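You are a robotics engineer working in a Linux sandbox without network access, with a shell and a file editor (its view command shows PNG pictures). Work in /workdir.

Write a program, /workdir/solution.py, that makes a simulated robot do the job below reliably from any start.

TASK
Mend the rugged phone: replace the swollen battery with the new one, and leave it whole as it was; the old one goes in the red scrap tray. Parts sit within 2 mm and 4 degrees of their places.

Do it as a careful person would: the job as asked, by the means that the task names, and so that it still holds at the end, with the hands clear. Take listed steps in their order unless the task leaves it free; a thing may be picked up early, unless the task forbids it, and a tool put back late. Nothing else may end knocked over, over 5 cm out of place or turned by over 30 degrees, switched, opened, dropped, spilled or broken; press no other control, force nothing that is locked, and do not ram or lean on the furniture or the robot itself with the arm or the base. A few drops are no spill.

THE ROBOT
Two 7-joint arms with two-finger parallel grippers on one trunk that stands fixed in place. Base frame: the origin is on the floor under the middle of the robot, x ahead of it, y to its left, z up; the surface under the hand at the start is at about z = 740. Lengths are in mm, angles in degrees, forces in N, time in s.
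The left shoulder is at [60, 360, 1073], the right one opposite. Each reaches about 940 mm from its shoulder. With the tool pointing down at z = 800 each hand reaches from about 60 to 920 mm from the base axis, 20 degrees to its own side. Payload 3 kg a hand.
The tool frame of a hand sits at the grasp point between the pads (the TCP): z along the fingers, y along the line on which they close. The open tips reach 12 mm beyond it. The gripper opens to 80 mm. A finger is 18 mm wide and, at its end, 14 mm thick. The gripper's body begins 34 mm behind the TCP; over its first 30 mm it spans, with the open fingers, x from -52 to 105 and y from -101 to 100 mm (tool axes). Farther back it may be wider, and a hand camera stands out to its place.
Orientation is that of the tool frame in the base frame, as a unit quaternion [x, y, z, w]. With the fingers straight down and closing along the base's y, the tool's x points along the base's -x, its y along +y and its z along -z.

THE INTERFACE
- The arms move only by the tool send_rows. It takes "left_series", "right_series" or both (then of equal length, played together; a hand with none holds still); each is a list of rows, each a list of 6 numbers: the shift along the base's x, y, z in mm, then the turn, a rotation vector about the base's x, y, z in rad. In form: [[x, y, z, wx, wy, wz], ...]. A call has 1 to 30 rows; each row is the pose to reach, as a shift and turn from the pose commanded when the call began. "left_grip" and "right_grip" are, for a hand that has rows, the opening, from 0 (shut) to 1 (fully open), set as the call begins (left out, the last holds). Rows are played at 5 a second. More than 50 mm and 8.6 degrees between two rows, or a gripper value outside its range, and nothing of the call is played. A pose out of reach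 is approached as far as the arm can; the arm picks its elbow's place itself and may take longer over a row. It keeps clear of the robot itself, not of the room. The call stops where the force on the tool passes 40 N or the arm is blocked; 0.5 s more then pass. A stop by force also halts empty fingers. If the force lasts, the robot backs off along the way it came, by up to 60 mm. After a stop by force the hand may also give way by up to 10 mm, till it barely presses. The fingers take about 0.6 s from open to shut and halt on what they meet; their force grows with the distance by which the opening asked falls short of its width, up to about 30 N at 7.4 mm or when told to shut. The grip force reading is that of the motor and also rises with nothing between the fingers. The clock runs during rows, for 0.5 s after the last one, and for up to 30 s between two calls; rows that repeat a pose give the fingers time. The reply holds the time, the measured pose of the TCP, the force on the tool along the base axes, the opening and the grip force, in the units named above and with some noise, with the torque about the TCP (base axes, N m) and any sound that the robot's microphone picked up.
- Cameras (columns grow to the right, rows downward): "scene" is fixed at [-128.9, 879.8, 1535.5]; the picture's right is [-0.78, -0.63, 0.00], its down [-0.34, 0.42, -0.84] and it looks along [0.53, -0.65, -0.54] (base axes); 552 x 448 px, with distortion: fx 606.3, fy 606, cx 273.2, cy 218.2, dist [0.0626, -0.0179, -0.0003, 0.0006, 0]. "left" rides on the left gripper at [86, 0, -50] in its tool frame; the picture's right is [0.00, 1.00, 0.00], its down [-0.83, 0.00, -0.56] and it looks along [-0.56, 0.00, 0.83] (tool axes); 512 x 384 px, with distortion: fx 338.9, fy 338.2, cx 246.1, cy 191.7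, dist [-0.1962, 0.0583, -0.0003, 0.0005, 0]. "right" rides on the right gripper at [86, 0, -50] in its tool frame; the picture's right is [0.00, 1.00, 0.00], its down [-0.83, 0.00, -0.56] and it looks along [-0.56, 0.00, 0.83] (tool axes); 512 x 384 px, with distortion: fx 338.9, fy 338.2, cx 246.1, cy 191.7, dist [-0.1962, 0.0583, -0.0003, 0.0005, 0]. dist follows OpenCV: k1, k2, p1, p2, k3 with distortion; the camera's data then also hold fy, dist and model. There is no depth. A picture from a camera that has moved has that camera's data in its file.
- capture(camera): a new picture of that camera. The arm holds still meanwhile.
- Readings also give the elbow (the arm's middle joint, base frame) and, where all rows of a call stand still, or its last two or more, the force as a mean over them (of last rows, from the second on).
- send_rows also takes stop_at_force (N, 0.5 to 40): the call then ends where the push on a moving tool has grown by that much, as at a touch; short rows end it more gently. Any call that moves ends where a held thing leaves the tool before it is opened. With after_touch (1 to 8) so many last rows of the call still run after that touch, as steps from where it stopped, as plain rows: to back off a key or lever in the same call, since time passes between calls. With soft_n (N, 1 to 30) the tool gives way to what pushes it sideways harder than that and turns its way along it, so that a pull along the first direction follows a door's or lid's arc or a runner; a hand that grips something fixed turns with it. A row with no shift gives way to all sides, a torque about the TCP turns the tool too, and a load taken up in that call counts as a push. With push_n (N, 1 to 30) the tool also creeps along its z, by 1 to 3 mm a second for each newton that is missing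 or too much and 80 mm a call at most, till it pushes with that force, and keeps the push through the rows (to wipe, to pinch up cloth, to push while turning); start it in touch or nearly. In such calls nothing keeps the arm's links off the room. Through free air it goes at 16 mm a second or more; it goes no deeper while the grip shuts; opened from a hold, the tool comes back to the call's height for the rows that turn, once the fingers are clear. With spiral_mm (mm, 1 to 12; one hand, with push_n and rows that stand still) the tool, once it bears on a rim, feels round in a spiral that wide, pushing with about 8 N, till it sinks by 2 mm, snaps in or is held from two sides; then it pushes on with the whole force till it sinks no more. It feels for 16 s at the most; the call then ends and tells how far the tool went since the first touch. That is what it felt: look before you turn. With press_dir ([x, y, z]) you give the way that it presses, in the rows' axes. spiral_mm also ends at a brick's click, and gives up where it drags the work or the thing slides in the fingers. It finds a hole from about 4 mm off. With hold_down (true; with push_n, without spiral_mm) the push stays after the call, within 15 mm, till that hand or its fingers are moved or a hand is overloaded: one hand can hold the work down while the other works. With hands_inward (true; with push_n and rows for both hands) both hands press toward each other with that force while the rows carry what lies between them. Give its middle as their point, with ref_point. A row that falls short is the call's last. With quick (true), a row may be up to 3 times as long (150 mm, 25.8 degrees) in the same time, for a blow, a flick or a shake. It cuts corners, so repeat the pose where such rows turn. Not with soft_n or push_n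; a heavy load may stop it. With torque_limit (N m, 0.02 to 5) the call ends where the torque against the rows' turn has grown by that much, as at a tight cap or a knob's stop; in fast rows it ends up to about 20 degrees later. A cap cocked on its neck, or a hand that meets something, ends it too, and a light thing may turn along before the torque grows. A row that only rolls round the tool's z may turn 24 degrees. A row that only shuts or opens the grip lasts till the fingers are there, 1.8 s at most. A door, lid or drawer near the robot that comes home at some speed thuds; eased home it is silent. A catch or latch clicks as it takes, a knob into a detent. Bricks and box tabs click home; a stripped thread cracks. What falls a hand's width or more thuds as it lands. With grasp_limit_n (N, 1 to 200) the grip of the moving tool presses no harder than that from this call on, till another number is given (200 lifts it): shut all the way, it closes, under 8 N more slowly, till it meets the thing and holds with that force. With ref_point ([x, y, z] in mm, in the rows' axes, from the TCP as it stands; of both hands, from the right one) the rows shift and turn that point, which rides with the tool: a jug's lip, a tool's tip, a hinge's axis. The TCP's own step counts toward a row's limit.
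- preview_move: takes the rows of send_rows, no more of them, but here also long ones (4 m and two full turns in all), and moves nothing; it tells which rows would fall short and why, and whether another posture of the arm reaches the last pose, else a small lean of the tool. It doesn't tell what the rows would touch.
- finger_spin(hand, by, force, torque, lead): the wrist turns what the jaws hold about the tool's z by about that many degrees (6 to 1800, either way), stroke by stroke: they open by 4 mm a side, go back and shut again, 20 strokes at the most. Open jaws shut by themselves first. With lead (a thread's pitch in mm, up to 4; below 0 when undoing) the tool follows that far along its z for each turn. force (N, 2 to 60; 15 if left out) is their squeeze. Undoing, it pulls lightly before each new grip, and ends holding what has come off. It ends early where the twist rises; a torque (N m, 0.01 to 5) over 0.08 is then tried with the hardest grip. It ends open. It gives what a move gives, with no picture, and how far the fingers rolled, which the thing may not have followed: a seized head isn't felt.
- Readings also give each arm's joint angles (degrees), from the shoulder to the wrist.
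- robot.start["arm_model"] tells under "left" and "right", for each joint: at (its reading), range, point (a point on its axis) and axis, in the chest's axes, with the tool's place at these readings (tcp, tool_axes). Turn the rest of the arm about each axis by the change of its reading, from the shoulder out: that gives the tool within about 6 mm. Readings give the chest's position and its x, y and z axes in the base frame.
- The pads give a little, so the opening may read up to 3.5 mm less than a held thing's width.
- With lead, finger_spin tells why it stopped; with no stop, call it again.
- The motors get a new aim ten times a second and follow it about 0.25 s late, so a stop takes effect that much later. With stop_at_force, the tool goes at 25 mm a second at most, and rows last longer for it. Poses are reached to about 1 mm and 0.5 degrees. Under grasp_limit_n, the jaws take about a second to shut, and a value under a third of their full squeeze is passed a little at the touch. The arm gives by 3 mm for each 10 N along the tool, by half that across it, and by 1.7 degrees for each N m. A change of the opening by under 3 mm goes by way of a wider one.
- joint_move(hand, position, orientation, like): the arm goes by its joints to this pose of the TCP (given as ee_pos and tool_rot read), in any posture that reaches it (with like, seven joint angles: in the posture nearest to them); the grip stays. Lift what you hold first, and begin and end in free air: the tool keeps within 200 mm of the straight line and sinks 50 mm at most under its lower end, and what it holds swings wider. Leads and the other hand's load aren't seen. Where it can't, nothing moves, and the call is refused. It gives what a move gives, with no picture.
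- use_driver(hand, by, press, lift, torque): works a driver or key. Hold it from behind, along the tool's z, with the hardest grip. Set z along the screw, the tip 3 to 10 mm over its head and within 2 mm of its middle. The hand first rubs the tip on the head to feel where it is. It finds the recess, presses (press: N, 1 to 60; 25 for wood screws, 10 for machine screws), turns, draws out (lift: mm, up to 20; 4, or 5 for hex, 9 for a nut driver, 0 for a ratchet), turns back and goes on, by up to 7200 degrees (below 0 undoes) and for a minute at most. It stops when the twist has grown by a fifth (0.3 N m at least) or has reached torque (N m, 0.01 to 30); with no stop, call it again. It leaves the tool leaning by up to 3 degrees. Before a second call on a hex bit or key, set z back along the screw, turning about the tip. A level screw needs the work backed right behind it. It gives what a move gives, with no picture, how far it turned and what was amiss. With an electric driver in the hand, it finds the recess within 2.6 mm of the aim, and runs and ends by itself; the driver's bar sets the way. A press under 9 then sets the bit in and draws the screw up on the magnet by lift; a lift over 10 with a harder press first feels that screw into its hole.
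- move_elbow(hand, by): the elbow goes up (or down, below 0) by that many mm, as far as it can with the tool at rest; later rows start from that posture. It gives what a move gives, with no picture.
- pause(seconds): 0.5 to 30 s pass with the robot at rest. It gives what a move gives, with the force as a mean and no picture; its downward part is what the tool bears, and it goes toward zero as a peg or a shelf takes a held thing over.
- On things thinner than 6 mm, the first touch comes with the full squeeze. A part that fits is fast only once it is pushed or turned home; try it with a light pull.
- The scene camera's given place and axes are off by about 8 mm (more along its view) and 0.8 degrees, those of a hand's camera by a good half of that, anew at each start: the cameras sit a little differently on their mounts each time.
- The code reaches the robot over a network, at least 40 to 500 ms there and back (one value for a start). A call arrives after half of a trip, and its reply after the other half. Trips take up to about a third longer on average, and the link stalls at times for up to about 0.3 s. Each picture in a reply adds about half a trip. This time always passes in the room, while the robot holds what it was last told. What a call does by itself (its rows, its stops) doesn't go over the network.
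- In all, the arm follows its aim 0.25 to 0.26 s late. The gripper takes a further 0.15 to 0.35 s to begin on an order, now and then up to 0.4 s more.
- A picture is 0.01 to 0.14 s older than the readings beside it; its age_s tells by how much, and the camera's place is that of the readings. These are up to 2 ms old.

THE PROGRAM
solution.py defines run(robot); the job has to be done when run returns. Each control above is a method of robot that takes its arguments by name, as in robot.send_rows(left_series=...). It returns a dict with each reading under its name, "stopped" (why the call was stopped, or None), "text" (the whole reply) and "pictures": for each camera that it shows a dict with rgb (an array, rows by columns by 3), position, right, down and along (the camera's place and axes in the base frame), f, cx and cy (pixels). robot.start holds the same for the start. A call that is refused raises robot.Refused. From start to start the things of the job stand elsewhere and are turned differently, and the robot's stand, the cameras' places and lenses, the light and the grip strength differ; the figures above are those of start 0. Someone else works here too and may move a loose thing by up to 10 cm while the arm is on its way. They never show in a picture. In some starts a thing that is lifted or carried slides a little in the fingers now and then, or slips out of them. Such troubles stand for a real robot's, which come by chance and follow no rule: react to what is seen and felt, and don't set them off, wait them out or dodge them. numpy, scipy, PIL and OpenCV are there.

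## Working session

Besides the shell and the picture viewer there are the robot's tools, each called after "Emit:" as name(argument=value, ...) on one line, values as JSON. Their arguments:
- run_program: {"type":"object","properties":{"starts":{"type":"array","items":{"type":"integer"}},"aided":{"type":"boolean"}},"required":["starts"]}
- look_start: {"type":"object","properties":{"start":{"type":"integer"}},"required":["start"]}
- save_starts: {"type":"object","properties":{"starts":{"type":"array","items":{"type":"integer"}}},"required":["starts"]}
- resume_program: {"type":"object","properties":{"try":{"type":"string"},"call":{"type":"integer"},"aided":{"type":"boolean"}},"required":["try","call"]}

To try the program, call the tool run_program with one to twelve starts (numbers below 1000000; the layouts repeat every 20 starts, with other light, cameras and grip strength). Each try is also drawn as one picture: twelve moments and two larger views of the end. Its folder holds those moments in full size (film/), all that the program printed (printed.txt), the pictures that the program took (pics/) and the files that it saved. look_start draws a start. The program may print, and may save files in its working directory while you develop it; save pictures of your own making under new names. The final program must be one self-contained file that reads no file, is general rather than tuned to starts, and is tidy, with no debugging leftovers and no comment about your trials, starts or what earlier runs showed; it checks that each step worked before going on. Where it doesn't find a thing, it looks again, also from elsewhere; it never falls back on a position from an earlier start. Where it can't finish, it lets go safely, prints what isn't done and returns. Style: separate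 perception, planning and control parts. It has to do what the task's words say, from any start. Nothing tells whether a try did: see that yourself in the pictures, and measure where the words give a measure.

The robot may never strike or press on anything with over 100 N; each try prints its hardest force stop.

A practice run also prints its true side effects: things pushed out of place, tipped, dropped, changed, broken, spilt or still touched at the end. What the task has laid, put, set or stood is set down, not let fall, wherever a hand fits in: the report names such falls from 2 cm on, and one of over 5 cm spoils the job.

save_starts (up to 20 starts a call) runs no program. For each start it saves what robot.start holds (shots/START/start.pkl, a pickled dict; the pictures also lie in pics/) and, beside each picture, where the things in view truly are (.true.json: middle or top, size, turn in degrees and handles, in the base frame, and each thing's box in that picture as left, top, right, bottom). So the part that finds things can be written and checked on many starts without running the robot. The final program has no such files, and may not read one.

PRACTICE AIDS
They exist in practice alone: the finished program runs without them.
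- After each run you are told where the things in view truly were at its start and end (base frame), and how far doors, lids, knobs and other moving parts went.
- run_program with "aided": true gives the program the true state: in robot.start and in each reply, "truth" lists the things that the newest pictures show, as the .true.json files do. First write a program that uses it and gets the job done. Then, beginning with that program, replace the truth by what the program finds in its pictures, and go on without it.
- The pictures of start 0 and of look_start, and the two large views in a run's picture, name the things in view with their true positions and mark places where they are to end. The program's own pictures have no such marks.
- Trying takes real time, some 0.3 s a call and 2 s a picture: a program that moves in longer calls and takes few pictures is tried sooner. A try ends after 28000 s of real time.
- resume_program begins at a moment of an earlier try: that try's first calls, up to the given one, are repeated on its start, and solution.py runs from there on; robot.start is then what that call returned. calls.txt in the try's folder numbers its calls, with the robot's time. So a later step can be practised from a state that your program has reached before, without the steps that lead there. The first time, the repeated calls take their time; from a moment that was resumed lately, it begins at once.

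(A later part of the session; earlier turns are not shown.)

View /workdir/my/a.png

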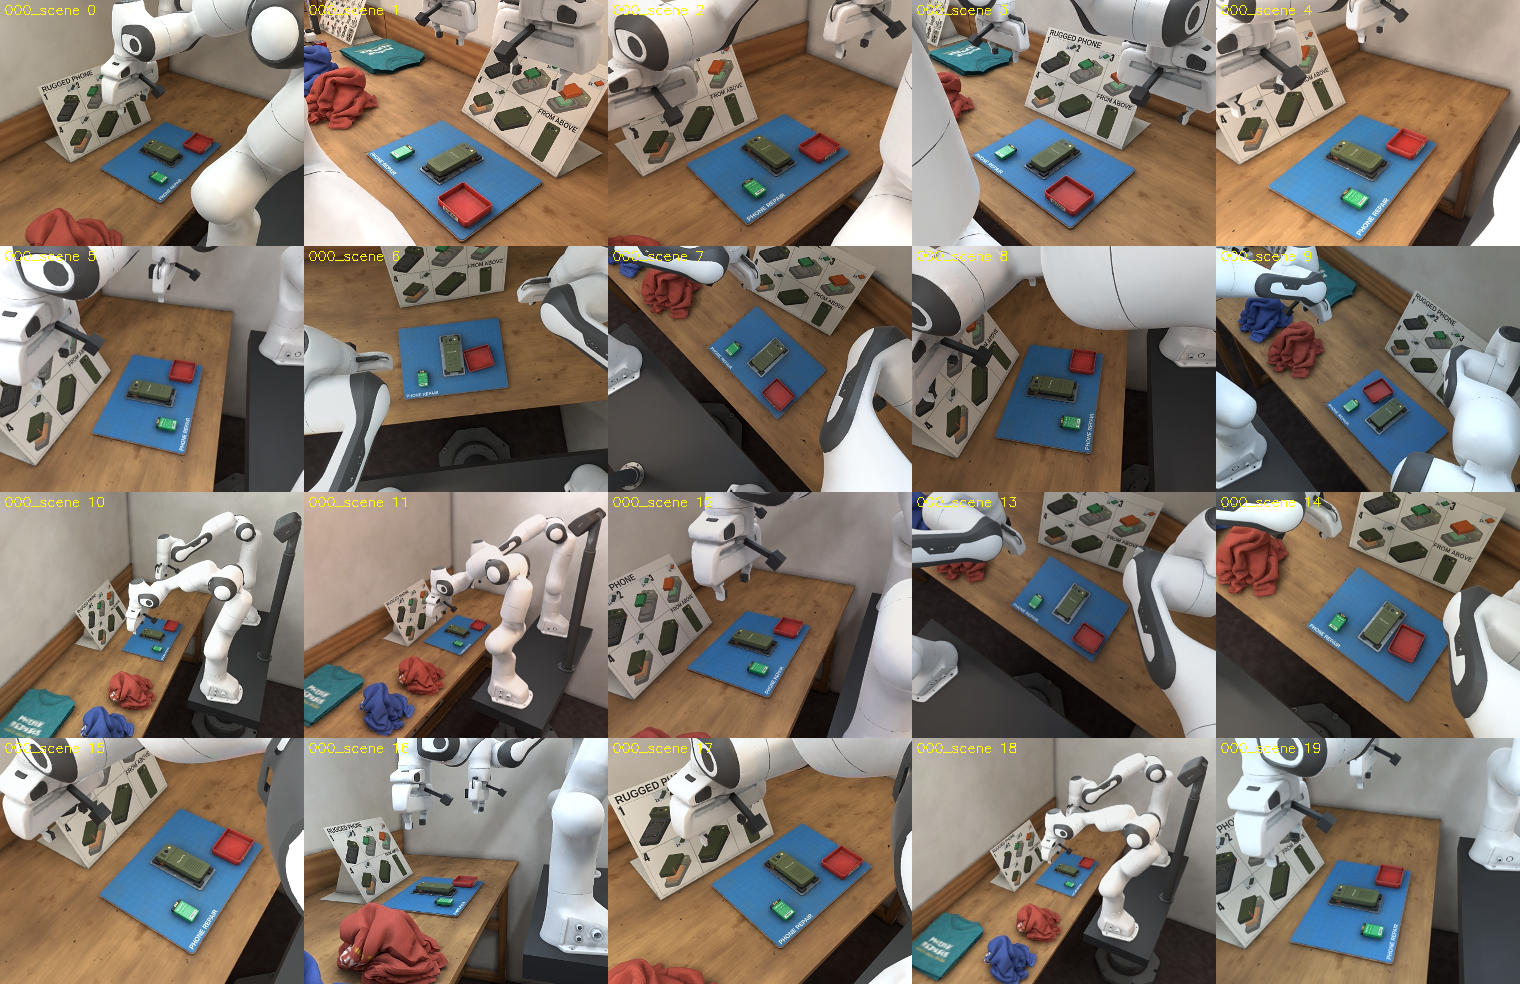

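View /workdir/my/b.png

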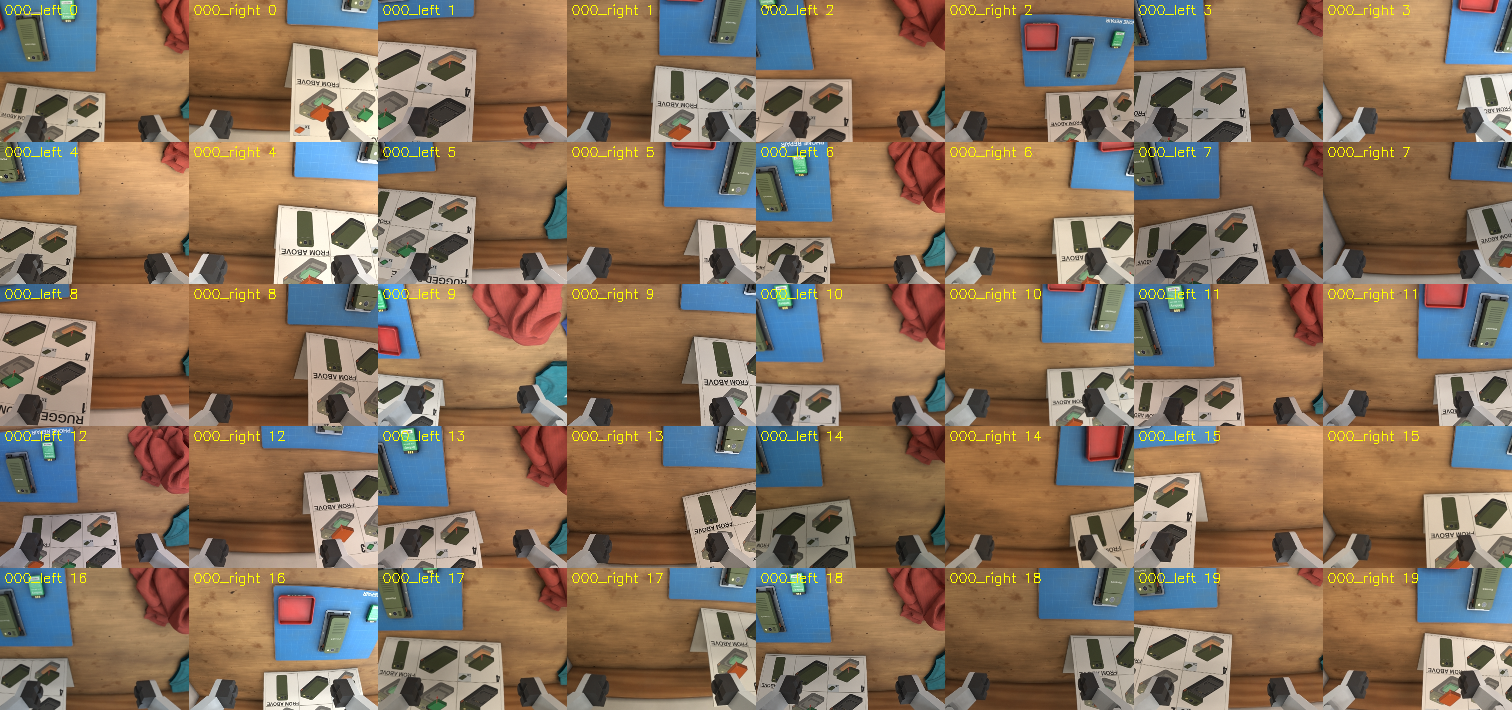

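```bash
cd /workdir && cat > aided2.py <<'EOF'
import numpy as np, cv2, pickle
from scipy.spatial.transform import Rotation as Rot
DOWN = Rot.from_quat([0, 1, 0, 0])
def orient(yaw=0, pitch=0):
    return Rot.from_euler('z', yaw, degrees=True) * Rot.from_euler('y', pitch, degrees=True) * DOWN
KNOWN = ('time_s', 'left_', 'right_', 'chest', 'left joints', 'right joints')
T={}; SHOTS=[]
class Lost(Exception): pass
class Arm:
    def __init__(s, robot, hand):
        s.r, s.h = robot, hand; s.last = robot.start; s.sync(); s.heard=[]
    def sync(s): s.p, s.R = s.pos, s.rot
    pos = property(lambda s: np.array(s.last[s.h + '_ee_pos'], float))
    rot = property(lambda s: Rot.from_quat(s.last[s.h + '_tool_rot']))
    width = property(lambda s: s.last[s.h + '_grip_width'])
    force = property(lambda s: np.array(s.last.get(s.h + '_mean force',s.last[s.h+'_force'])))
    def log(s, tag):
        l = s.last; h = s.h; e = (s.rot * DOWN.inv()).as_euler('xyz', degrees=True)
        ex=[x[:90] for x in l['text'].split('\n') if not x.startswith(KNOWN)]
        print(f"{h[0]} {tag:8s} t={l['time_s']:.1f} pos={l[h+'_ee_pos']} err={np.round(s.pos-s.p,1).tolist()} rpy={np.round(e,1).tolist()} F={s.force.round(1).tolist()} w={l[h+'_grip_width']} {ex}")
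    def go(s, p=None, R=None, step=40, turn=8, grip=None, hold=1, tag='', free=True, **kw):
        p = s.p if p is None else np.array(p, float); R = s.R if R is None else R
        d = p - s.p; w = (R * s.R.inv()).as_rotvec()
        n = max(1, int(np.ceil(np.linalg.norm(d) / step)), int(np.ceil(np.degrees(np.linalg.norm(w)) / turn)))
        if n + hold > 30:
            s.go(s.p + d / 2, Rot.from_rotvec(w / 2) * s.R, step, turn, grip, 0, tag, free, **kw)
            if s.last['stopped']: return s.last
            return s.go(p, R, step, turn, grip, hold, tag, free, **kw)
        rows = [[float(x) for x in np.r_[d, w] * k / n] for k in range(1, n + 1)]; rows += [rows[-1]] * hold
        a = {s.h + '_series': rows}
        if grip is not None: a[s.h + '_grip'] = float(grip) / 80
        s.last = s.r.send_rows(**a, **kw); p0=s.p; s.p, s.R = p, R
        s.log(tag); s.hear(s.last)
        if s.last['stopped'] and np.linalg.norm(d)>0.1:
            s.p = p0 + d*np.clip((s.pos-p0)@d/(d@d),0,1)
        if free and np.linalg.norm(s.pos - s.p) > 2.5: s.p = s.pos
        if (s.rot * R.inv()).magnitude() > 0.02 and free: s.R = s.rot
        note(s.last, s)
        return s.last
    def hear(s,r):
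        for x in r['text'].split('\n'):
            if x.startswith('heard'): s.heard.append(x)
    def look(s, target, dist, R, tag='', grip=None):
        along = R.apply([-0.56, 0, 0.83]); along /= np.linalg.norm(along)
        s.go(np.array(target, float) - along * dist - R.apply([86, 0, -50]), R, hold=1, tag=tag, grip=grip)
        s.snap(tag)
    def snap(s, tag):
        r = s.r.capture(camera=s.h); note(r, s); s.hear(r)
        pic=dict(r['pictures'][s.h]); pic['rgb']=cv2.imencode('.png',pic['rgb'])[1]
        SHOTS.append(dict(tag=tag, hand=s.h, pic=pic, truth=r['truth'], reading={k:v for k,v in s.last.items() if k not in ('truth','pictures','text')}))
def note(r, arm):
    t=r.get('truth') or []
    if isinstance(t,dict): t=t['things']
    for x in t:
        if 'centre' not in x or 'yaw' not in x: continue
        o=T.get(x['name'])
        if o is None or np.linalg.norm(np.array(o['centre'])-x['centre'])>1.5 or abs(o['yaw']-x['yaw'])>1 or o['tilt']!=x['tilt']:
            print('      TRUTH',x['name'],x['centre'],x['yaw'],x['tilt'],'rel',np.round(np.array(x['centre'])-arm.pos,1).tolist())
        T[x['name']]=x
def cen(n): return np.array(T[n]['centre'],float)
def yaw(n): return (T[n]['yaw']+90+180)%360-180
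def foot(n): return T[n]['foot_top_z'][0]
SIZE={'phone back cover':(103,58,14,12),'inner seal lid':(68,46,12,10),'swollen battery':(58,36,9,6.5),'new battery':(58,36,9,6.5),'red scrap tray':(84,100,22,0),'rugged phone':(156,80,29,0)}
def box(c,yw,l,w): return ((float(c[0]),float(c[1])),(float(l),float(w)),float(yw))
def hits(a,b): return cv2.rotatedRectangleIntersection(a,b)[0]!=0
def run(robot):
    EV=[]
    try: job(robot,EV); EV.append('DONE')
    except Lost as e: EV.append('LOST '+str(e))
    pickle.dump(SHOTS,open('shots.pkl','wb'))
    print('\n'*3+' '*2500); print(EV)
def job(robot,EV):
    note(robot.start, Arm(robot,'left'))
    B = cen('phone repair board'); sg=1 if B[1]>0 else -1
    L = Arm(robot, 'left' if sg>0 else 'right'); H = Arm(robot, 'right' if sg>0 else 'left')
    H.go([380,B[1]-sg*430,1150], orient(0), tag='park')
    def overview(): L.go([L.p[0],L.p[1],max(L.p[2],860)],tag='rise'); L.look([B[0],B[1],749],440,orient(0,20),'overview',grip=80)
    overview()
    ph=cen('rugged phone')+[0,0,12]
    for y,p,d in ((0,22,190),(45,0,170),(0,-15,170),(-80,0,160),(0,0,165)): L.look(ph,d,orient(y*sg,p),'calib')
    def wrap(a): return ((a*sg+130)%180-130)*sg
    def depth(n,c,yw):
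        l,w,h,d=SIZE[n]
        t='red scrap tray'
        if hits(box(c,yw,22,w+8+32),box(cen(t),yaw(t),84,100)) and n=='phone back cover': return 6
        return d
    def pick(n):
        l,w,h,d=SIZE[n]
        for k in range(4):
            c=cen(n); a=wrap(yaw(n)); u=Rot.from_euler('z',a,degrees=True).apply([1,0,0])
            L.go([*(c-5*u)[:2],foot(n)+90], orient(a), grip=80, tag='look'); L.snap('look '+n)
            if np.linalg.norm(cen(n)-c)>5: EV.append('moved@look '+n); overview(); continue
            if T[n]['tilt']>4:
                EV.append(f'tilted {n} {T[n]}')
                for y,p in ((0,20),(-80*sg,0),(45*sg,0)): L.look(c,170,orient(y,p),'tilted '+n)
                raise Lost(n)
            dd=min(depth(n,c,a),depth(n,cen('rugged phone')+[-15.6,0,0],0))
            g=np.array([c[0],c[1],foot(n)+h-dd+12.2])
            L.go(g+[0,0,dd+12], orient(a), grip=w+8, tag='above'); L.snap('above '+n)
            if np.linalg.norm(cen(n)-c)>3: EV.append(f'moved@above {n} {c} {cen(n)}'); overview(); continue
            L.go(g-(L.pos-L.p)*[.5,.5,0], step=4, stop_at_force=4, hold=0, tag='descend')
            L.go(grip=0, hold=4, tag='shut', free=False); L.snap('held0 '+n)
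            if abs(L.width-w)>4: EV.append('empty '+n); L.go(L.p+[0,0,40],grip=w+8); overview(); continue
            return
        raise Lost(n)
    def loosen(n):
        R0=L.R
        for a in (1.2,-1.2,2,-2,3,-3):
            if any('pop' in x for x in L.heard): break
            L.go(R=Rot.from_euler('z',a,degrees=True)*R0,turn=1,hold=1,tag='twist',free=False)
        EV.append(f'tw{a}')
        L.go(R=R0,turn=1,tag='back',free=False)
        L.go(L.p+[0,0,3],step=1.5,hold=3,tag='try',free=False)
        if L.force[2]<-1.0: EV.append('heavy')
        L.heard=[]
    def held(n):
        return abs(L.width-SIZE[n][1])<4 and 'left the tool' not in str(L.last['stopped'])
    def lift(n):
        L.go(L.p+[0,0,784-foot(n)], step=8, tag='lift'); L.snap('held1 '+n); return held(n)
    def dropped(n):
        L.go(L.p+[0,0,40],step=15,tag='off'); overview(); EV.append(f'drop {n} {T[n]["centre"]} {yaw(n)} {T[n]["tilt"]}')
    def release(n):
        L.go(grip=SIZE[n][1]+8, hold=3, tag='open',free=False)
        L.go(L.p+[0,0,25], step=12, hold=0, tag='up')
    def put(n, xy, z, a):
        L.go([xy[0],xy[1],L.p[2]], orient(a), step=25, tag='carry')
        if not held(n): return False
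        L.snap('held2 '+n)
        if n=='swollen battery' and np.linalg.norm(cen('red scrap tray')[:2]-xy)>5:
            EV.append(f'tray moved {xy} {cen("red scrap tray")}'); return put(n,cen('red scrap tray')[:2],z,wrap(yaw('red scrap tray')))
        L.go(L.p+[0,0,z-5-foot(n)], step=4, stop_at_force=2, hold=0, tag='down')
        if not held(n): return False
        release(n)
        L.go(L.p+[0,0,55], tag='up', grip=80); L.snap('placed '+n); return True
    def spot(n):
        l,w,_,_=SIZE[n]; best=None
        for dx in range(-80,81,10):
            for dy in range(-160,161,10):
                p=B[:2]+[dx,dy]
                if abs(dx)+l/2>135: continue
                if any(hits(b,box(cen(m),yaw(m),*SIZE[m][:2])) for m in SIZE if m!=n and m in T for b in (box(p,0,l+24,w+24),box(p,0,40,w+70))): continue
                cost=abs(dy)+0.5*dx-0.1*dy*sg
                if best is None or cost<best[0]: best=(cost,p)
        return best[1]
    def lookphone(tag='phone'):
        ph=cen('rugged phone'); L.go([ph[0]-15,ph[1],852],orient(),tag='look',grip=80); L.snap(tag)
    def remove(n,fast):
        for k in range(5):
            lookphone() if k==0 else None
            if n=='swollen battery':
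                t='red scrap tray'; c=cen(t); L.go([c[0],c[1],880],orient(wrap(yaw(t))),tag='look'); L.snap('tray')
            L.heard=[]; pick(n)
            if fast and k==0: loosen(n)
            if n=='swollen battery': ok=lift(n) and put(n,cen(t)[:2],753,wrap(yaw(t)))
            else: ok=lift(n) and put(n,spot(n),749,0)
            if ok: return
            dropped(n)
        raise Lost(n)
    def insert(n,snapfit):
        l,w,h,_=SIZE[n]
        for k in range(5):
            lookphone(); pick(n); off0=L.pos-cen(n); gz=L.pos[2]-foot(n)
            u=(L.rot*DOWN.inv()).inv().apply(off0)
            if not lift(n): dropped(n); continue
            tgt=np.array([B[0]-5.6,B[1]])
            if np.linalg.norm(cen('rugged phone')[:2]-B[:2]-[10,0])>1.5: EV.append('phone off'); tgt=cen('rugged phone')[:2]+[-15.6,0]
            L.go([tgt[0]+u[0],tgt[1],L.p[2]], orient(0,0), step=25, tag='carry')
            if not held(n): dropped(n); continue
            L.snap('held2 '+n)
            off=L.pos-cen(n)
            if np.linalg.norm(off-u)>1.8 or T[n]['tilt']>1: EV.append(f'slid {n} {np.round(off-u,1)} {T[n]["tilt"]}'); u=off; gz=L.pos[2]-foot(n)
            p=np.array([tgt[0]+u[0],tgt[1],764+gz])
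            back=np.array([-1.5 if n=='phone back cover' else 0,0,0])
            L.go(p+back+[0,0,11], step=4, tag='hover')
            L.snap('held3 '+n)
            L.go(L.p+0.7*(p-L.pos)*[1,1,0]+[0,0,-4.5], step=1.5, tag='fine')
            L.go(L.p+0.7*(p-L.pos)*[1,1,0]+[0,0,-1.5], step=1.5, tag='fine')
            e0=np.round(L.pos-p,1)
            L.go([L.p[0],L.p[1],p[2]-3], step=1.5, stop_at_force=2, hold=0, tag='down')
            if not held(n): dropped(n); continue
            gap=L.pos[2]-p[2]; EV.append(f'{n[:3]} e={e0[:2]} {np.round(L.pos-p,1)}')
            if gap>2.0:
                L.go(hold=5, push_n=8, spiral_mm=3, tag='SPIRAL', free=False); L.sync(); EV.append(f'spiral {np.round(L.pos-p,1)}')
            L.snap('held4 '+n); L.heard=[]
            release(n)
            if snapfit:
                L.go([tgt[0],tgt[1],764+h+12.2+6],grip=0,hold=2,tag='over'); 
                L.go(L.p+[0,0,-10],step=2,stop_at_force=2,hold=0,tag='touch')
                L.go(hold=8,push_n=16,tag='press',free=False); L.sync()
                L.go(L.p+[0,0,25],step=8,hold=0,tag='up')
                EV.append(str(L.heard))
            lookphone('placed '+n)
            if np.linalg.norm(cen(n)[:2]-tgt)<2.2 and T[n]['tilt']<2 and foot(n)<765.5: return
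            EV.append(f'not seated {T[n]["centre"]} {T[n]["tilt"]}')
        raise Lost(n)
    remove('phone back cover',True); remove('inner seal lid',True); remove('swollen battery',False)
    insert('new battery',False); insert('inner seal lid',True); insert('phone back cover',True)
    overview()
EOF
cp aided2.py solution.py
```

```text
(no output)
```

Emit:
run_program(starts=[0,1,3,4,6,9,14,12], aided=true)

```text
start 0: the program ran to its end; ended at 207 s after 157 calls; force stops 0; side effects: none; picture: runs/013_start0/film.png
truly, at the start (base frame, mm): new battery middle [403.0, 195.0, 762.0], turned -90.0 degrees; phone back cover middle [467.0, 75.0, 771.0], turned -90.0 degrees; scrap red top [401.0, -60.0, 753.0], turned -90.0 degrees; rugged phone middle [483.0, 75.0, 766.0], turned -90.0 degrees; phone repair board middle [473.0, 75.0, 750.0], turned -90.0 degrees; red scrap tray middle [401.0, -60.0, 760.0], turned -90.0 degrees; rugged phone leaflet middle [794.0, 95.0, 873.0], turned -97.0 degrees; red staff t-shirt middle [402.0, 581.0, 782.0]
truly, at the end (base frame, mm): phone back cover middle [467.0, 74.0, 771.0], turned -90.0 degrees; swollen battery middle [400.0, -60.0, 758.0], turned -90.0 degrees; scrap red top [401.0, -60.0, 753.0], turned -90.0 degrees; rugged phone middle [483.0, 74.0, 766.0], turned -90.0 degrees; phone repair board middle [473.0, 75.0, 750.0], turned -90.0 degrees; red scrap tray middle [401.0, -60.0, 760.0], turned -90.0 degrees
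                                                                                                                                                                                                                                                                                                                                                                                                                                                                                                                                                                                                                                                                                                                                                                                                                                                                                                                                                                                                                                                                                                                                                                                                                                                                                                                                                                                                                                                                                                                                                                                                                                                                                                                                                                                                                                                                                                                                                                                                                                                                                                                                                                                                                                                                                                                                                                                                
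['tw-1.2', 'tw-1.2', 'new e=[ 0.2 -0.2] [ 0.3 -0.2  5.1]', 'spiral [-0.8 -0.9  0. ]', 'inn e=[ 0.6 -0.5] [ 0.1 -0.6  0.7]', "['heard: snap']", 'pho e=[-1.  -0.3] [-0.8 -0.1 -0.3]', '[]', 'DONE']

start 1: the program ran to its end; ended at 167 s after 137 calls; force stops 0; side effects: none; picture: runs/013_start1/film.png
truly, at the start (base frame, mm): new battery middle [403.0, 45.0, 762.0], turned -90.0 degrees; phone back cover middle [467.0, -75.0, 771.0], turned -90.0 degrees; scrap red top [401.0, -210.0, 753.0], turned -90.0 degrees; rugged phone leaflet middle [773.0, -88.0, 873.0], turned -97.0 degrees; red scrap tray middle [401.0, -210.0, 760.0], turned -90.0 degrees; rugged phone middle [483.0, -75.0, 766.0], turned -90.0 degrees; phone repair board middle [473.0, -75.0, 750.0], turned -90.0 degrees
truly, at the end (base frame, mm): inner seal lid middle [492.0, -84.0, 770.0], turned -88.0 degrees; phone back cover middle [512.0, -236.0, 768.0], turned -57.0 degrees; swollen battery middle [424.0, -226.0, 758.0], turned -90.0 degrees; scrap red top [423.0, -225.0, 753.0], turned -90.0 degrees; red scrap tray middle [423.0, -225.0, 760.0], turned -90.0 degrees; rugged phone middle [508.0, -84.0, 766.0], turned -89.0 degrees; phone repair board middle [497.0, -84.0, 750.0], turned -89.0 degrees; rugged phone leaflet middle [773.0, -88.0, 873.0], turned -97.0 degrees; red staff t-shirt middle [402.0, 431.0, 782.0]
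                                                                                                                                                                                                                                                                                                                                                                                                                                                                                                                                                                                                                                                                                                                                                                                                                                                                                                                                                                                                                                                                                                                                                                                                                                                                                                                                                                                                                                                                                                                                                                                                                                                                                                                                                                                                                                                                                                                                                                                                                                                                                                                                                                    
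['tw1.2', 'tw1.2', 'tray moved [ 426. -219.] [ 423. -225.  760.]', 'phone off', 'new e=[-0.3  0.1] [-0.3  0.1 -0.3]', 'phone off', 'inn e=[ 0.2 -0.4] [-0.1 -0.2  3.4]', 'spiral [-1.  -0.8  0.9]', "['heard: snap']", "tilted phone back cover {'name': 'phone back cover', 'centre': [512.0, -236.0, 768.0], 'size': [58.0, 103.0, 14.0], 'yaw': -57.0, 'tilt': 12, 'foot_top_z': [749.0, 787.0]}", 'LOST phone back cover']

start 3: the program crashed; ended at 41 s after 37 calls; force stops 0; side effects: wj phone was pushed out of place; picture: runs/013_start3/film.png
truly, at the start (base frame, mm): new battery middle [453.0, 95.0, 762.0], turned -90.0 degrees; phone back cover middle [517.0, -25.0, 771.0], turned -90.0 degrees; scrap red top [451.0, -160.0, 753.0], turned -90.0 degrees; rugged phone leaflet middle [796.0, 74.0, 873.0], turned -87.0 degrees; red scrap tray middle [451.0, -160.0, 760.0], turned -90.0 degrees; rugged phone middle [533.0, -25.0, 766.0], turned -90.0 degrees; phone repair board middle [523.0, -25.0, 750.0], turned -90.0 degrees; red staff t-shirt middle [452.0, 481.0, 782.0]
truly, at the end (base frame, mm): phone back cover middle [564.0, -135.0, 767.0], turned -90.0 degrees; scrap red top [451.0, -160.0, 753.0], turned -90.0 degrees; rugged phone middle [580.0, -135.0, 762.0], turned -90.0 degrees; red scrap tray middle [451.0, -160.0, 760.0], turned -90.0 degrees; phone repair board middle [523.0, -25.0, 750.0], turned -90.0 degrees; rugged phone leaflet middle [796.0, 74.0, 873.0], turned -87.0 degrees; red staff t-shirt middle [452.0, 481.0, 782.0]
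0, -0.3, -1.7] w=57.1 []
      TRUTH phone back cover [517.0, -25.0, 773.0] -90.0 0 rel [-0.1, -0.2, -7.3]
      TRUTH rugged phone [533.0, -25.0, 768.0] -90.0 0 rel [15.9, -0.2, -12.3]
r lift     t=31.6 pos=[517.0, -25.0, 799.2] err=[0.1, 0.1, 0.0] rpy=[-0.1, 0.1, 0.1] F=[-0.8, 0.6, -1.6] w=57.1 []
      TRUTH phone back cover [518.0, -25.0, 792.0] -90.0 0 rel [1.0, 0.0, -7.2]
      TRUTH rugged phone [534.0, -25.0, 787.0] -90.0 0 rel [17.0, 0.0, -12.2]
r carry    t=33.6 pos=[563.6, -135.5, 799.3] err=[0.6, -0.5, 0.1] rpy=[-0.1, 0.0, 0.1] F=[-0.1, -0.1, -1.1] w=57.1 []
      TRUTH phone back cover [564.0, -135.0, 792.0] -90.0 0 rel [0.4, 0.5, -7.3]
      TRUTH rugged phone [580.0, -135.0, 787.0] -90.0 0 rel [16.4, 0.5, -12.3]
r down     t=36.0 pos=[563.8, -136.1, 774.5] err=[0.8, -1.1, 16.3] rpy=[-0.1, 0.1, 0.2] F=[-0.1, -0.3, -2.0] w=57.1 ['stopped in row 9 (right hand): the force on the tool changed by as much as was asked; the ']
      TRUTH phone back cover [564.0, -136.0, 767.0] -90.0 0 rel [0.2, 0.1, -7.5]
      TRUTH rugged phone [580.0, -136.0, 762.0] -90.0 0 rel [16.2, 0.1, -12.5]
r open     t=37.8 pos=[563.0, -135.3, 774.5] err=[0.0, -0.3, 0.0] rpy=[-0.1, 0.1, 0.2] F=[0.2, 0.1, -0.6] w=66.0 []
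r up       t=38.9 pos=[563.1, -135.0, 799.6] err=[0.1, 0.0, 0.1] rpy=[-0.1, 0.0, 0.2] F=[0.7, -0.4, -0.1] w=66.0 []
r up       t=40.1 pos=[562.9, -134.5, 855.0] err=[-0.1, 0.5, 0.5] rpy=[-0.1, 0.0, 0.1] F=[0.6, 0.0, 0.3] w=80.2 []
r look     t=41.2 pos=[564.6, -134.8, 852.3] err=[-0.4, 0.2, 0.3] rpy=[-0.1, 0.0, 0.2] F=[-0.2, 0.4, -0.2] w=80.2 []
Traceback (most recent call last):
  File "solution.py", line 68, in run
    try: job(robot,EV); EV.append('DONE')
         ~~~^^^^^^^^^^
  File "solution.py", line 196, in job
    remove('phone back cover',True); remove('inner seal lid',True); remove('swollen battery',False)
                                     ~~~~~~^^^^^^^^^^^^^^^^^^^^^^^
  File "solution.py", line 152, in remove
    L.heard=[]; pick(n)
                ~~~~^^^
  File "solution.py", line 90, in pick
    c=cen(n); a=wrap(yaw(n)); u=Rot.from_euler('z',a,degrees=True).apply([1,0,0])
  File "solution.py", line 60, in cen
    def cen(n): return np.array(T[n]['centre'],float)
                                ~^^^
KeyError: 'inner seal lid'

start 4: the program crashed; ended at 51 s after 37 calls; force stops 0; side effects: wj phone was pushed out of place; picture: runs/013_start4/film.png
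truly, at the start (base frame, mm): new battery middle [403.0, 95.0, 762.0], turned -90.0 degrees; phone back cover middle [467.0, -25.0, 771.0], turned -90.0 degrees; scrap red top [401.0, -160.0, 753.0], turned -90.0 degrees; red scrap tray middle [401.0, -160.0, 760.0], turned -90.0 degrees; rugged phone leaflet middle [812.0, -63.0, 873.0], turned -96.0 degrees; rugged phone middle [483.0, -25.0, 766.0], turned -90.0 degrees; phone repair board middle [473.0, -25.0, 750.0], turned -90.0 degrees; red staff t-shirt middle [402.0, 481.0, 782.0]
truly, at the end (base frame, mm): new battery middle [403.0, 95.0, 762.0], turned -90.0 degrees; phone back cover middle [513.0, -135.0, 767.0], turned -90.0 degrees; scrap red top [401.0, -160.0, 753.0], turned -90.0 degrees; rugged phone middle [529.0, -135.0, 762.0], turned -90.0 degrees; red scrap tray middle [401.0, -160.0, 760.0], turned -90.0 degrees; phone repair board middle [473.0, -25.0, 750.0], turned -90.0 degrees; rugged phone leaflet middle [812.0, -63.0, 873.0], turned -96.0 degrees; red staff t-shirt middle [402.0, 481.0, 782.0]
 -1.9] w=57.4 []
      TRUTH phone back cover [467.0, -25.0, 773.0] -90.0 0 rel [-0.7, 0.0, -8.0]
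      TRUTH rugged phone [483.0, -25.0, 768.0] -90.0 0 rel [15.3, 0.0, -13.0]
r lift     t=38.1 pos=[467.5, -24.8, 800.0] err=[-0.1, 0.8, 0.8] rpy=[0.2, 0.1, 0.1] F=[-0.4, -0.2, -1.3] w=57.4 []
      TRUTH phone back cover [467.0, -25.0, 793.0] -90.0 0 rel [-0.5, -0.2, -7.0]
      TRUTH rugged phone [483.0, -25.0, 787.0] -90.0 0 rel [15.5, -0.2, -13.0]
r carry    t=40.6 pos=[512.3, -134.9, 800.1] err=[-0.7, 0.1, 0.9] rpy=[0.2, -0.0, 0.1] F=[0.3, -0.5, -3.2] w=57.4 []
      TRUTH phone back cover [512.0, -135.0, 793.0] -90.0 0 rel [-0.3, -0.1, -7.1]
      TRUTH rugged phone [528.0, -135.0, 787.0] -90.0 0 rel [15.7, -0.1, -13.1]
r down     t=43.6 pos=[513.5, -135.3, 774.4] err=[0.5, -0.3, 17.2] rpy=[0.2, -0.0, 0.1] F=[-0.4, -0.4, 0.5] w=57.4 ['stopped in row 9 (right hand): the force on the tool changed by as much as was asked; the ']
      TRUTH phone back cover [513.0, -135.0, 767.0] -90.0 0 rel [-0.5, 0.3, -7.4]
      TRUTH rugged phone [529.0, -135.0, 762.0] -90.0 0 rel [15.5, 0.3, -12.4]
r open     t=45.6 pos=[513.0, -134.5, 774.6] err=[0.0, 0.5, 0.2] rpy=[0.2, -0.0, 0.1] F=[0.1, -0.0, 0.2] w=66.4 []
r up       t=47.0 pos=[512.9, -135.2, 799.6] err=[-0.1, -0.2, 0.2] rpy=[0.2, -0.0, 0.1] F=[0.1, -0.4, -0.5] w=66.4 []
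r up       t=48.4 pos=[513.2, -134.7, 853.5] err=[0.2, 0.3, -0.9] rpy=[0.2, -0.0, 0.1] F=[-0.4, -0.6, -1.0] w=80.2 []
r look     t=50.1 pos=[514.0, -134.3, 851.0] err=[0.0, 0.7, -1.0] rpy=[0.2, -0.0, 0.1] F=[-0.2, 0.0, -0.3] w=80.2 []
Traceback (most recent call last):
  File "solution.py", line 68, in run
    try: job(robot,EV); EV.append('DONE')
         ~~~^^^^^^^^^^
  File "solution.py", line 196, in job
    remove('phone back cover',True); remove('inner seal lid',True); remove('swollen battery',False)
                                     ~~~~~~^^^^^^^^^^^^^^^^^^^^^^^
  File "solution.py", line 152, in remove
    L.heard=[]; pick(n)
                ~~~~^^^
  File "solution.py", line 90, in pick
    c=cen(n); a=wrap(yaw(n)); u=Rot.from_euler('z',a,degrees=True).apply([1,0,0])
  File "solution.py", line 60, in cen
    def cen(n): return np.array(T[n]['centre'],float)
                                ~^^^
KeyError: 'inner seal lid'

start 6: the program ran to its end; ended at 168 s after 157 calls; force stops 0; side effects: none; picture: runs/013_start6/film.png
truly, at the start (base frame, mm): new battery middle [503.0, 195.0, 762.0], turned -90.0 degrees; phone back cover middle [567.0, 75.0, 771.0], turned -90.0 degrees; scrap red top [557.0, -24.0, 753.0], turned 100.0 degrees; red scrap tray middle [557.0, -24.0, 760.0], turned 100.0 degrees; red staff t-shirt middle [502.0, 581.0, 782.0]; rugged phone middle [583.0, 75.0, 766.0], turned -90.0 degrees; phone repair board middle [573.0, 75.0, 750.0], turned -90.0 degrees; rugged phone leaflet middle [905.0, 54.0, 873.0], turned -87.0 degrees
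truly, at the end (base frame, mm): phone back cover middle [567.0, 75.0, 772.0], turned -90.0 degrees; swollen battery middle [557.0, -25.0, 758.0], turned -80.0 degrees; scrap red top [557.0, -24.0, 753.0], turned 100.0 degrees; rugged phone middle [583.0, 75.0, 766.0], turned -90.0 degrees; phone repair board middle [573.0, 75.0, 750.0], turned -90.0 degrees; red scrap tray middle [557.0, -24.0, 760.0], turned 100.0 degrees
                                                                                                                                                                                                                                                                                                                                                                                                                                                                                                                                                                                                                                                                                                                                                                                                                                                                                                                                                                                                                                                                                                                                                                                                                                                                                                                                                                                                                                                                                                                                                                                                                                                                                                                                                                                                                                                                                                                                                                                                                                                 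                                                                                                                                                                                                                                                                                                                           
['tw-1.2', 'tw-1.2', 'new e=[0.1 0.8] [-0.2  0.5  4.2]', 'spiral [-1.5 -0.3 -0.2]', 'inn e=[0.  0.3] [0.2 0.  1.5]', "['heard: snap']", 'pho e=[-0.1  0. ] [ 0.1 -0.1  1. ]', "['heard: snap', 'heard: pop']", 'DONE']

start 9: the program crashed; ended at 50 s after 37 calls; force stops 0; side effects: wj phone was pushed out of place; picture: runs/013_start9/film.png
truly, at the start (base frame, mm): new battery middle [453.0, 245.0, 762.0], turned -90.0 degrees; phone back cover middle [517.0, 125.0, 771.0], turned -90.0 degrees; scrap red top [580.0, 228.0, 753.0], turned -8.0 degrees; red staff t-shirt middle [452.0, 631.0, 782.0]; rugged phone middle [533.0, 125.0, 766.0], turned -90.0 degrees; rugged phone leaflet middle [848.0, 173.0, 873.0], turned -94.0 degrees; phone repair board middle [523.0, 125.0, 750.0], turned -90.0 degrees; red scrap tray middle [580.0, 228.0, 760.0], turned -8.0 degrees
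truly, at the end (base frame, mm): phone back cover middle [444.0, 15.0, 767.0], turned -90.0 degrees; scrap red top [580.0, 228.0, 753.0], turned -8.0 degrees; rugged phone middle [460.0, 15.0, 762.0], turned -91.0 degrees; phone repair board middle [523.0, 124.0, 750.0], turned -90.0 degrees; red scrap tray middle [580.0, 228.0, 760.0], turned -8.0 degrees; rugged phone leaflet middle [848.0, 173.0, 873.0], turned -94.0 degrees
0.3, 0.3] F=[-1.4, 1.3, -3.2] w=57.1 []
      TRUTH phone back cover [518.0, 124.0, 773.0] -89.0 0 rel [1.2, -0.2, -5.2]
      TRUTH rugged phone [534.0, 124.0, 767.0] -90.0 0 rel [17.2, -0.2, -11.2]
l lift     t=38.1 pos=[517.0, 123.5, 799.0] err=[0.0, -1.5, -1.2] rpy=[0.1, -0.0, 0.2] F=[-0.2, -0.7, -3.4] w=57.1 []
      TRUTH phone back cover [518.0, 124.0, 793.0] -90.0 0 rel [1.0, 0.5, -6.0]
      TRUTH rugged phone [534.0, 123.0, 788.0] -90.0 0 rel [17.0, -0.5, -11.0]
l carry    t=40.7 pos=[444.0, 15.9, 799.3] err=[1.0, 0.9, -0.9] rpy=[0.1, 0.0, -0.2] F=[0.0, 0.5, -1.7] w=57.1 []
      TRUTH phone back cover [445.0, 16.0, 794.0] -90.0 0 rel [1.0, 0.1, -5.3]
      TRUTH rugged phone [461.0, 16.0, 788.0] -91.0 0 rel [17.0, 0.1, -11.3]
l down     t=43.8 pos=[443.2, 15.2, 772.6] err=[0.2, 0.2, 15.4] rpy=[0.1, -0.1, -0.2] F=[0.2, 0.7, -1.7] w=57.1 ['stopped in row 9 (left hand): the force on the tool changed by as much as was asked; the c']
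      TRUTH phone back cover [444.0, 15.0, 767.0] -90.0 0 rel [0.8, -0.2, -5.6]
      TRUTH rugged phone [460.0, 15.0, 762.0] -91.0 0 rel [16.8, -0.2, -10.6]
l open     t=45.7 pos=[443.2, 15.2, 772.6] err=[0.2, 0.2, 0.0] rpy=[0.1, -0.1, -0.2] F=[-0.1, 0.0, 0.1] w=66.2 []
l up       t=47.1 pos=[443.0, 15.3, 796.7] err=[0.0, 0.3, -0.9] rpy=[0.1, -0.1, -0.2] F=[1.0, -0.8, 0.2] w=66.2 []
l up       t=48.4 pos=[442.7, 11.5, 851.4] err=[-0.3, -3.5, -1.2] rpy=[0.1, -0.1, -0.2] F=[-0.1, 0.4, 0.6] w=80.1 []
l look     t=49.9 pos=[446.0, 16.9, 852.5] err=[1.0, 1.9, 0.5] rpy=[0.1, -0.1, -0.2] F=[0.2, -0.9, 0.3] w=80.1 []
Traceback (most recent call last):
  File "solution.py", line 68, in run
    try: job(robot,EV); EV.append('DONE')
         ~~~^^^^^^^^^^
  File "solution.py", line 196, in job
    remove('phone back cover',True); remove('inner seal lid',True); remove('swollen battery',False)
                                     ~~~~~~^^^^^^^^^^^^^^^^^^^^^^^
  File "solution.py", line 152, in remove
    L.heard=[]; pick(n)
                ~~~~^^^
  File "solution.py", line 90, in pick
    c=cen(n); a=wrap(yaw(n)); u=Rot.from_euler('z',a,degrees=True).apply([1,0,0])
  File "solution.py", line 60, in cen
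    def cen(n): return np.array(T[n]['centre'],float)
                                ~^^^
KeyError: 'inner seal lid'

start 14: the program crashed; ended at 52 s after 49 calls; force stops 0; side effects: wj seal is still touched; picture: runs/013_start14/film.png
truly, at the start (base frame, mm): new battery middle [453.0, 95.0, 762.0], turned -90.0 degrees; phone back cover middle [517.0, -25.0, 771.0], turned -90.0 degrees; scrap red top [528.0, -120.0, 753.0], turned -171.0 degrees; red scrap tray middle [528.0, -120.0, 760.0], turned -171.0 degrees; rugged phone middle [533.0, -25.0, 766.0], turned -90.0 degrees; red staff t-shirt middle [452.0, 481.0, 782.0]; phone repair board middle [523.0, -25.0, 750.0], turned -90.0 degrees; rugged phone leaflet middle [840.0, 62.0, 873.0], turned -81.0 degrees
truly, at the end (base frame, mm): new battery middle [453.0, 95.0, 762.0], turned -90.0 degrees; inner seal lid middle [517.0, -24.0, 790.0], turned -89.0 degrees; phone back cover middle [552.0, 85.0, 756.0], turned -90.0 degrees; swollen battery middle [517.0, -25.0, 769.0], turned -90.0 degrees; scrap red top [528.0, -120.0, 753.0], turned -171.0 degrees; rugged phone middle [533.0, -25.0, 766.0], turned -90.0 degrees; phone repair board middle [523.0, -25.0, 750.0], turned -90.0 degrees; red scrap tray middle [528.0, -120.0, 760.0], turned -171.0 degrees; rugged phone leaflet middle [840.0, 62.0, 873.0], turned -81.0 degrees; red staff t-shirt middle [452.0, 481.0, 782.0]
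9, 762.4] err=[-0.2, -0.1, -0.1] rpy=[0.2, 0.1, -0.2] F=[-0.1, 0.0, 0.1] w=66.0 []
r up       t=38.0 pos=[552.8, 84.6, 787.5] err=[-0.2, -0.4, 0.0] rpy=[0.2, 0.1, -0.2] F=[0.9, 0.4, -0.2] w=66.0 []
r up       t=39.2 pos=[552.8, 84.8, 841.6] err=[-0.2, -0.2, -0.9] rpy=[0.2, 0.1, -0.2] F=[0.8, -0.1, -0.7] w=80.2 []
r look     t=40.6 pos=[518.4, -25.6, 851.5] err=[0.4, -0.6, -0.5] rpy=[0.2, 0.0, -0.2] F=[1.2, 0.4, -0.1] w=80.2 []
r look     t=41.7 pos=[511.7, -25.5, 854.3] err=[-0.3, -0.5, 0.3] rpy=[0.2, 0.0, -0.2] F=[-0.6, 0.3, 1.3] w=80.2 []
r above    t=42.9 pos=[516.3, -25.6, 800.1] err=[-0.7, -0.6, -0.1] rpy=[0.2, 0.1, -0.2] F=[0.0, -0.7, 0.1] w=53.9 []
r descend  t=44.8 pos=[516.9, -24.6, 778.4] err=[-0.5, 0.1, 0.2] rpy=[0.2, 0.1, -0.2] F=[1.0, 0.1, 0.3] w=53.9 []
r shut     t=46.7 pos=[516.8, -24.7, 778.4] err=[-0.6, 0.0, 0.2] rpy=[0.1, 0.1, -0.2] F=[0.1, 0.0, -0.1] w=45.4 []
r twist    t=48.0 pos=[516.8, -24.7, 778.4] err=[-0.6, 0.0, 0.2] rpy=[0.1, 0.1, 1.0] F=[-0.3, 0.1, -0.2] w=45.4 ['heard: pop']
      TRUTH inner seal lid [517.0, -25.0, 770.0] -88.0 0 rel [0.2, -0.3, -8.4]
r back     t=49.1 pos=[516.8, -24.8, 778.4] err=[-0.6, -0.1, 0.2] rpy=[0.1, 0.1, 0.0] F=[-0.6, 0.8, 0.0] w=45.4 []
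r try      t=50.7 pos=[517.0, -24.8, 780.9] err=[-0.4, -0.1, -0.3] rpy=[0.1, 0.1, 0.0] F=[0.1, 0.4, -0.2] w=45.4 []
      TRUTH inner seal lid [517.0, -25.0, 773.0] -89.0 0 rel [0.0, -0.2, -7.9]
r lift     t=52.0 pos=[517.3, -24.2, 798.6] err=[-0.1, 0.5, 0.4] rpy=[0.1, 0.1, 0.0] F=[-0.2, 0.9, 0.7] w=45.4 []
      TRUTH inner seal lid [517.0, -24.0, 790.0] -89.0 0 rel [-0.3, 0.2, -8.6]
      TRUTH swollen battery [517.0, -25.0, 769.0] -90.0 0 rel [-0.3, -0.8, -29.6]
Traceback (most recent call last):
  File "solution.py", line 68, in run
    try: job(robot,EV); EV.append('DONE')
         ~~~^^^^^^^^^^
  File "solution.py", line 196, in job
    remove('phone back cover',True); remove('inner seal lid',True); remove('swollen battery',False)
                                     ~~~~~~^^^^^^^^^^^^^^^^^^^^^^^
  File "solution.py", line 155, in remove
    else: ok=lift(n) and put(n,spot(n),749,0)
                               ~~~~^^^
  File "solution.py", line 144, in spot
    return best[1]
           ~~~~^^^
TypeError: 'NoneType' object is not subscriptable

start 12: the program ran to its end; ended at 193 s after 157 calls; force stops 0; side effects: none; picture: runs/013_start12/film.png
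truly, at the start (base frame, mm): new battery middle [403.0, 245.0, 762.0], turned -90.0 degrees; phone back cover middle [467.0, 125.0, 771.0], turned -90.0 degrees; scrap red top [401.0, -10.0, 753.0], turned -90.0 degrees; rugged phone middle [483.0, 125.0, 766.0], turned -90.0 degrees; red scrap tray middle [401.0, -10.0, 760.0], turned -90.0 degrees; phone repair board middle [473.0, 125.0, 750.0], turned -90.0 degrees; red staff t-shirt middle [402.0, 631.0, 782.0]; rugged phone leaflet middle [773.0, 280.0, 873.0], turned -86.0 degrees
truly, at the end (base frame, mm): phone back cover middle [468.0, 125.0, 772.0], turned -90.0 degrees; swollen battery middle [400.0, -10.0, 758.0], turned -90.0 degrees; scrap red top [401.0, -11.0, 753.0], turned -90.0 degrees; rugged phone middle [483.0, 125.0, 766.0], turned -90.0 degrees; phone repair board middle [473.0, 124.0, 750.0], turned -90.0 degrees; red scrap tray middle [401.0, -11.0, 760.0], turned -90.0 degrees
                                                                                                                                                                                                                                                                                                                                                                                                                                                                                                                                                                                                                                                                                                                                                                                                                                                                                                                                                                                                                                                                                                                                                                                                                                                                                                                                                                                                                                                                     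                                                                                                                                                                                                                                                                                                                                                                                                                                                                                                                                                                                                                                                                                                                                                                                                                                                                      
['tw-1.2', 'tw1.2', 'new e=[-0.1 -0.4] [-0.4 -0.5  4. ]', 'spiral [-0.  -1.1 -0.2]', 'inn e=[-0.1 -0.6] [ 0.4 -0.6  4.6]', 'spiral [-1.5  0.3  1.5]', "['heard: snap']", 'pho e=[ 0.2 -0.1] [-0.   0.   0.9]', "['heard: snap', 'heard: pop']", 'DONE']
```

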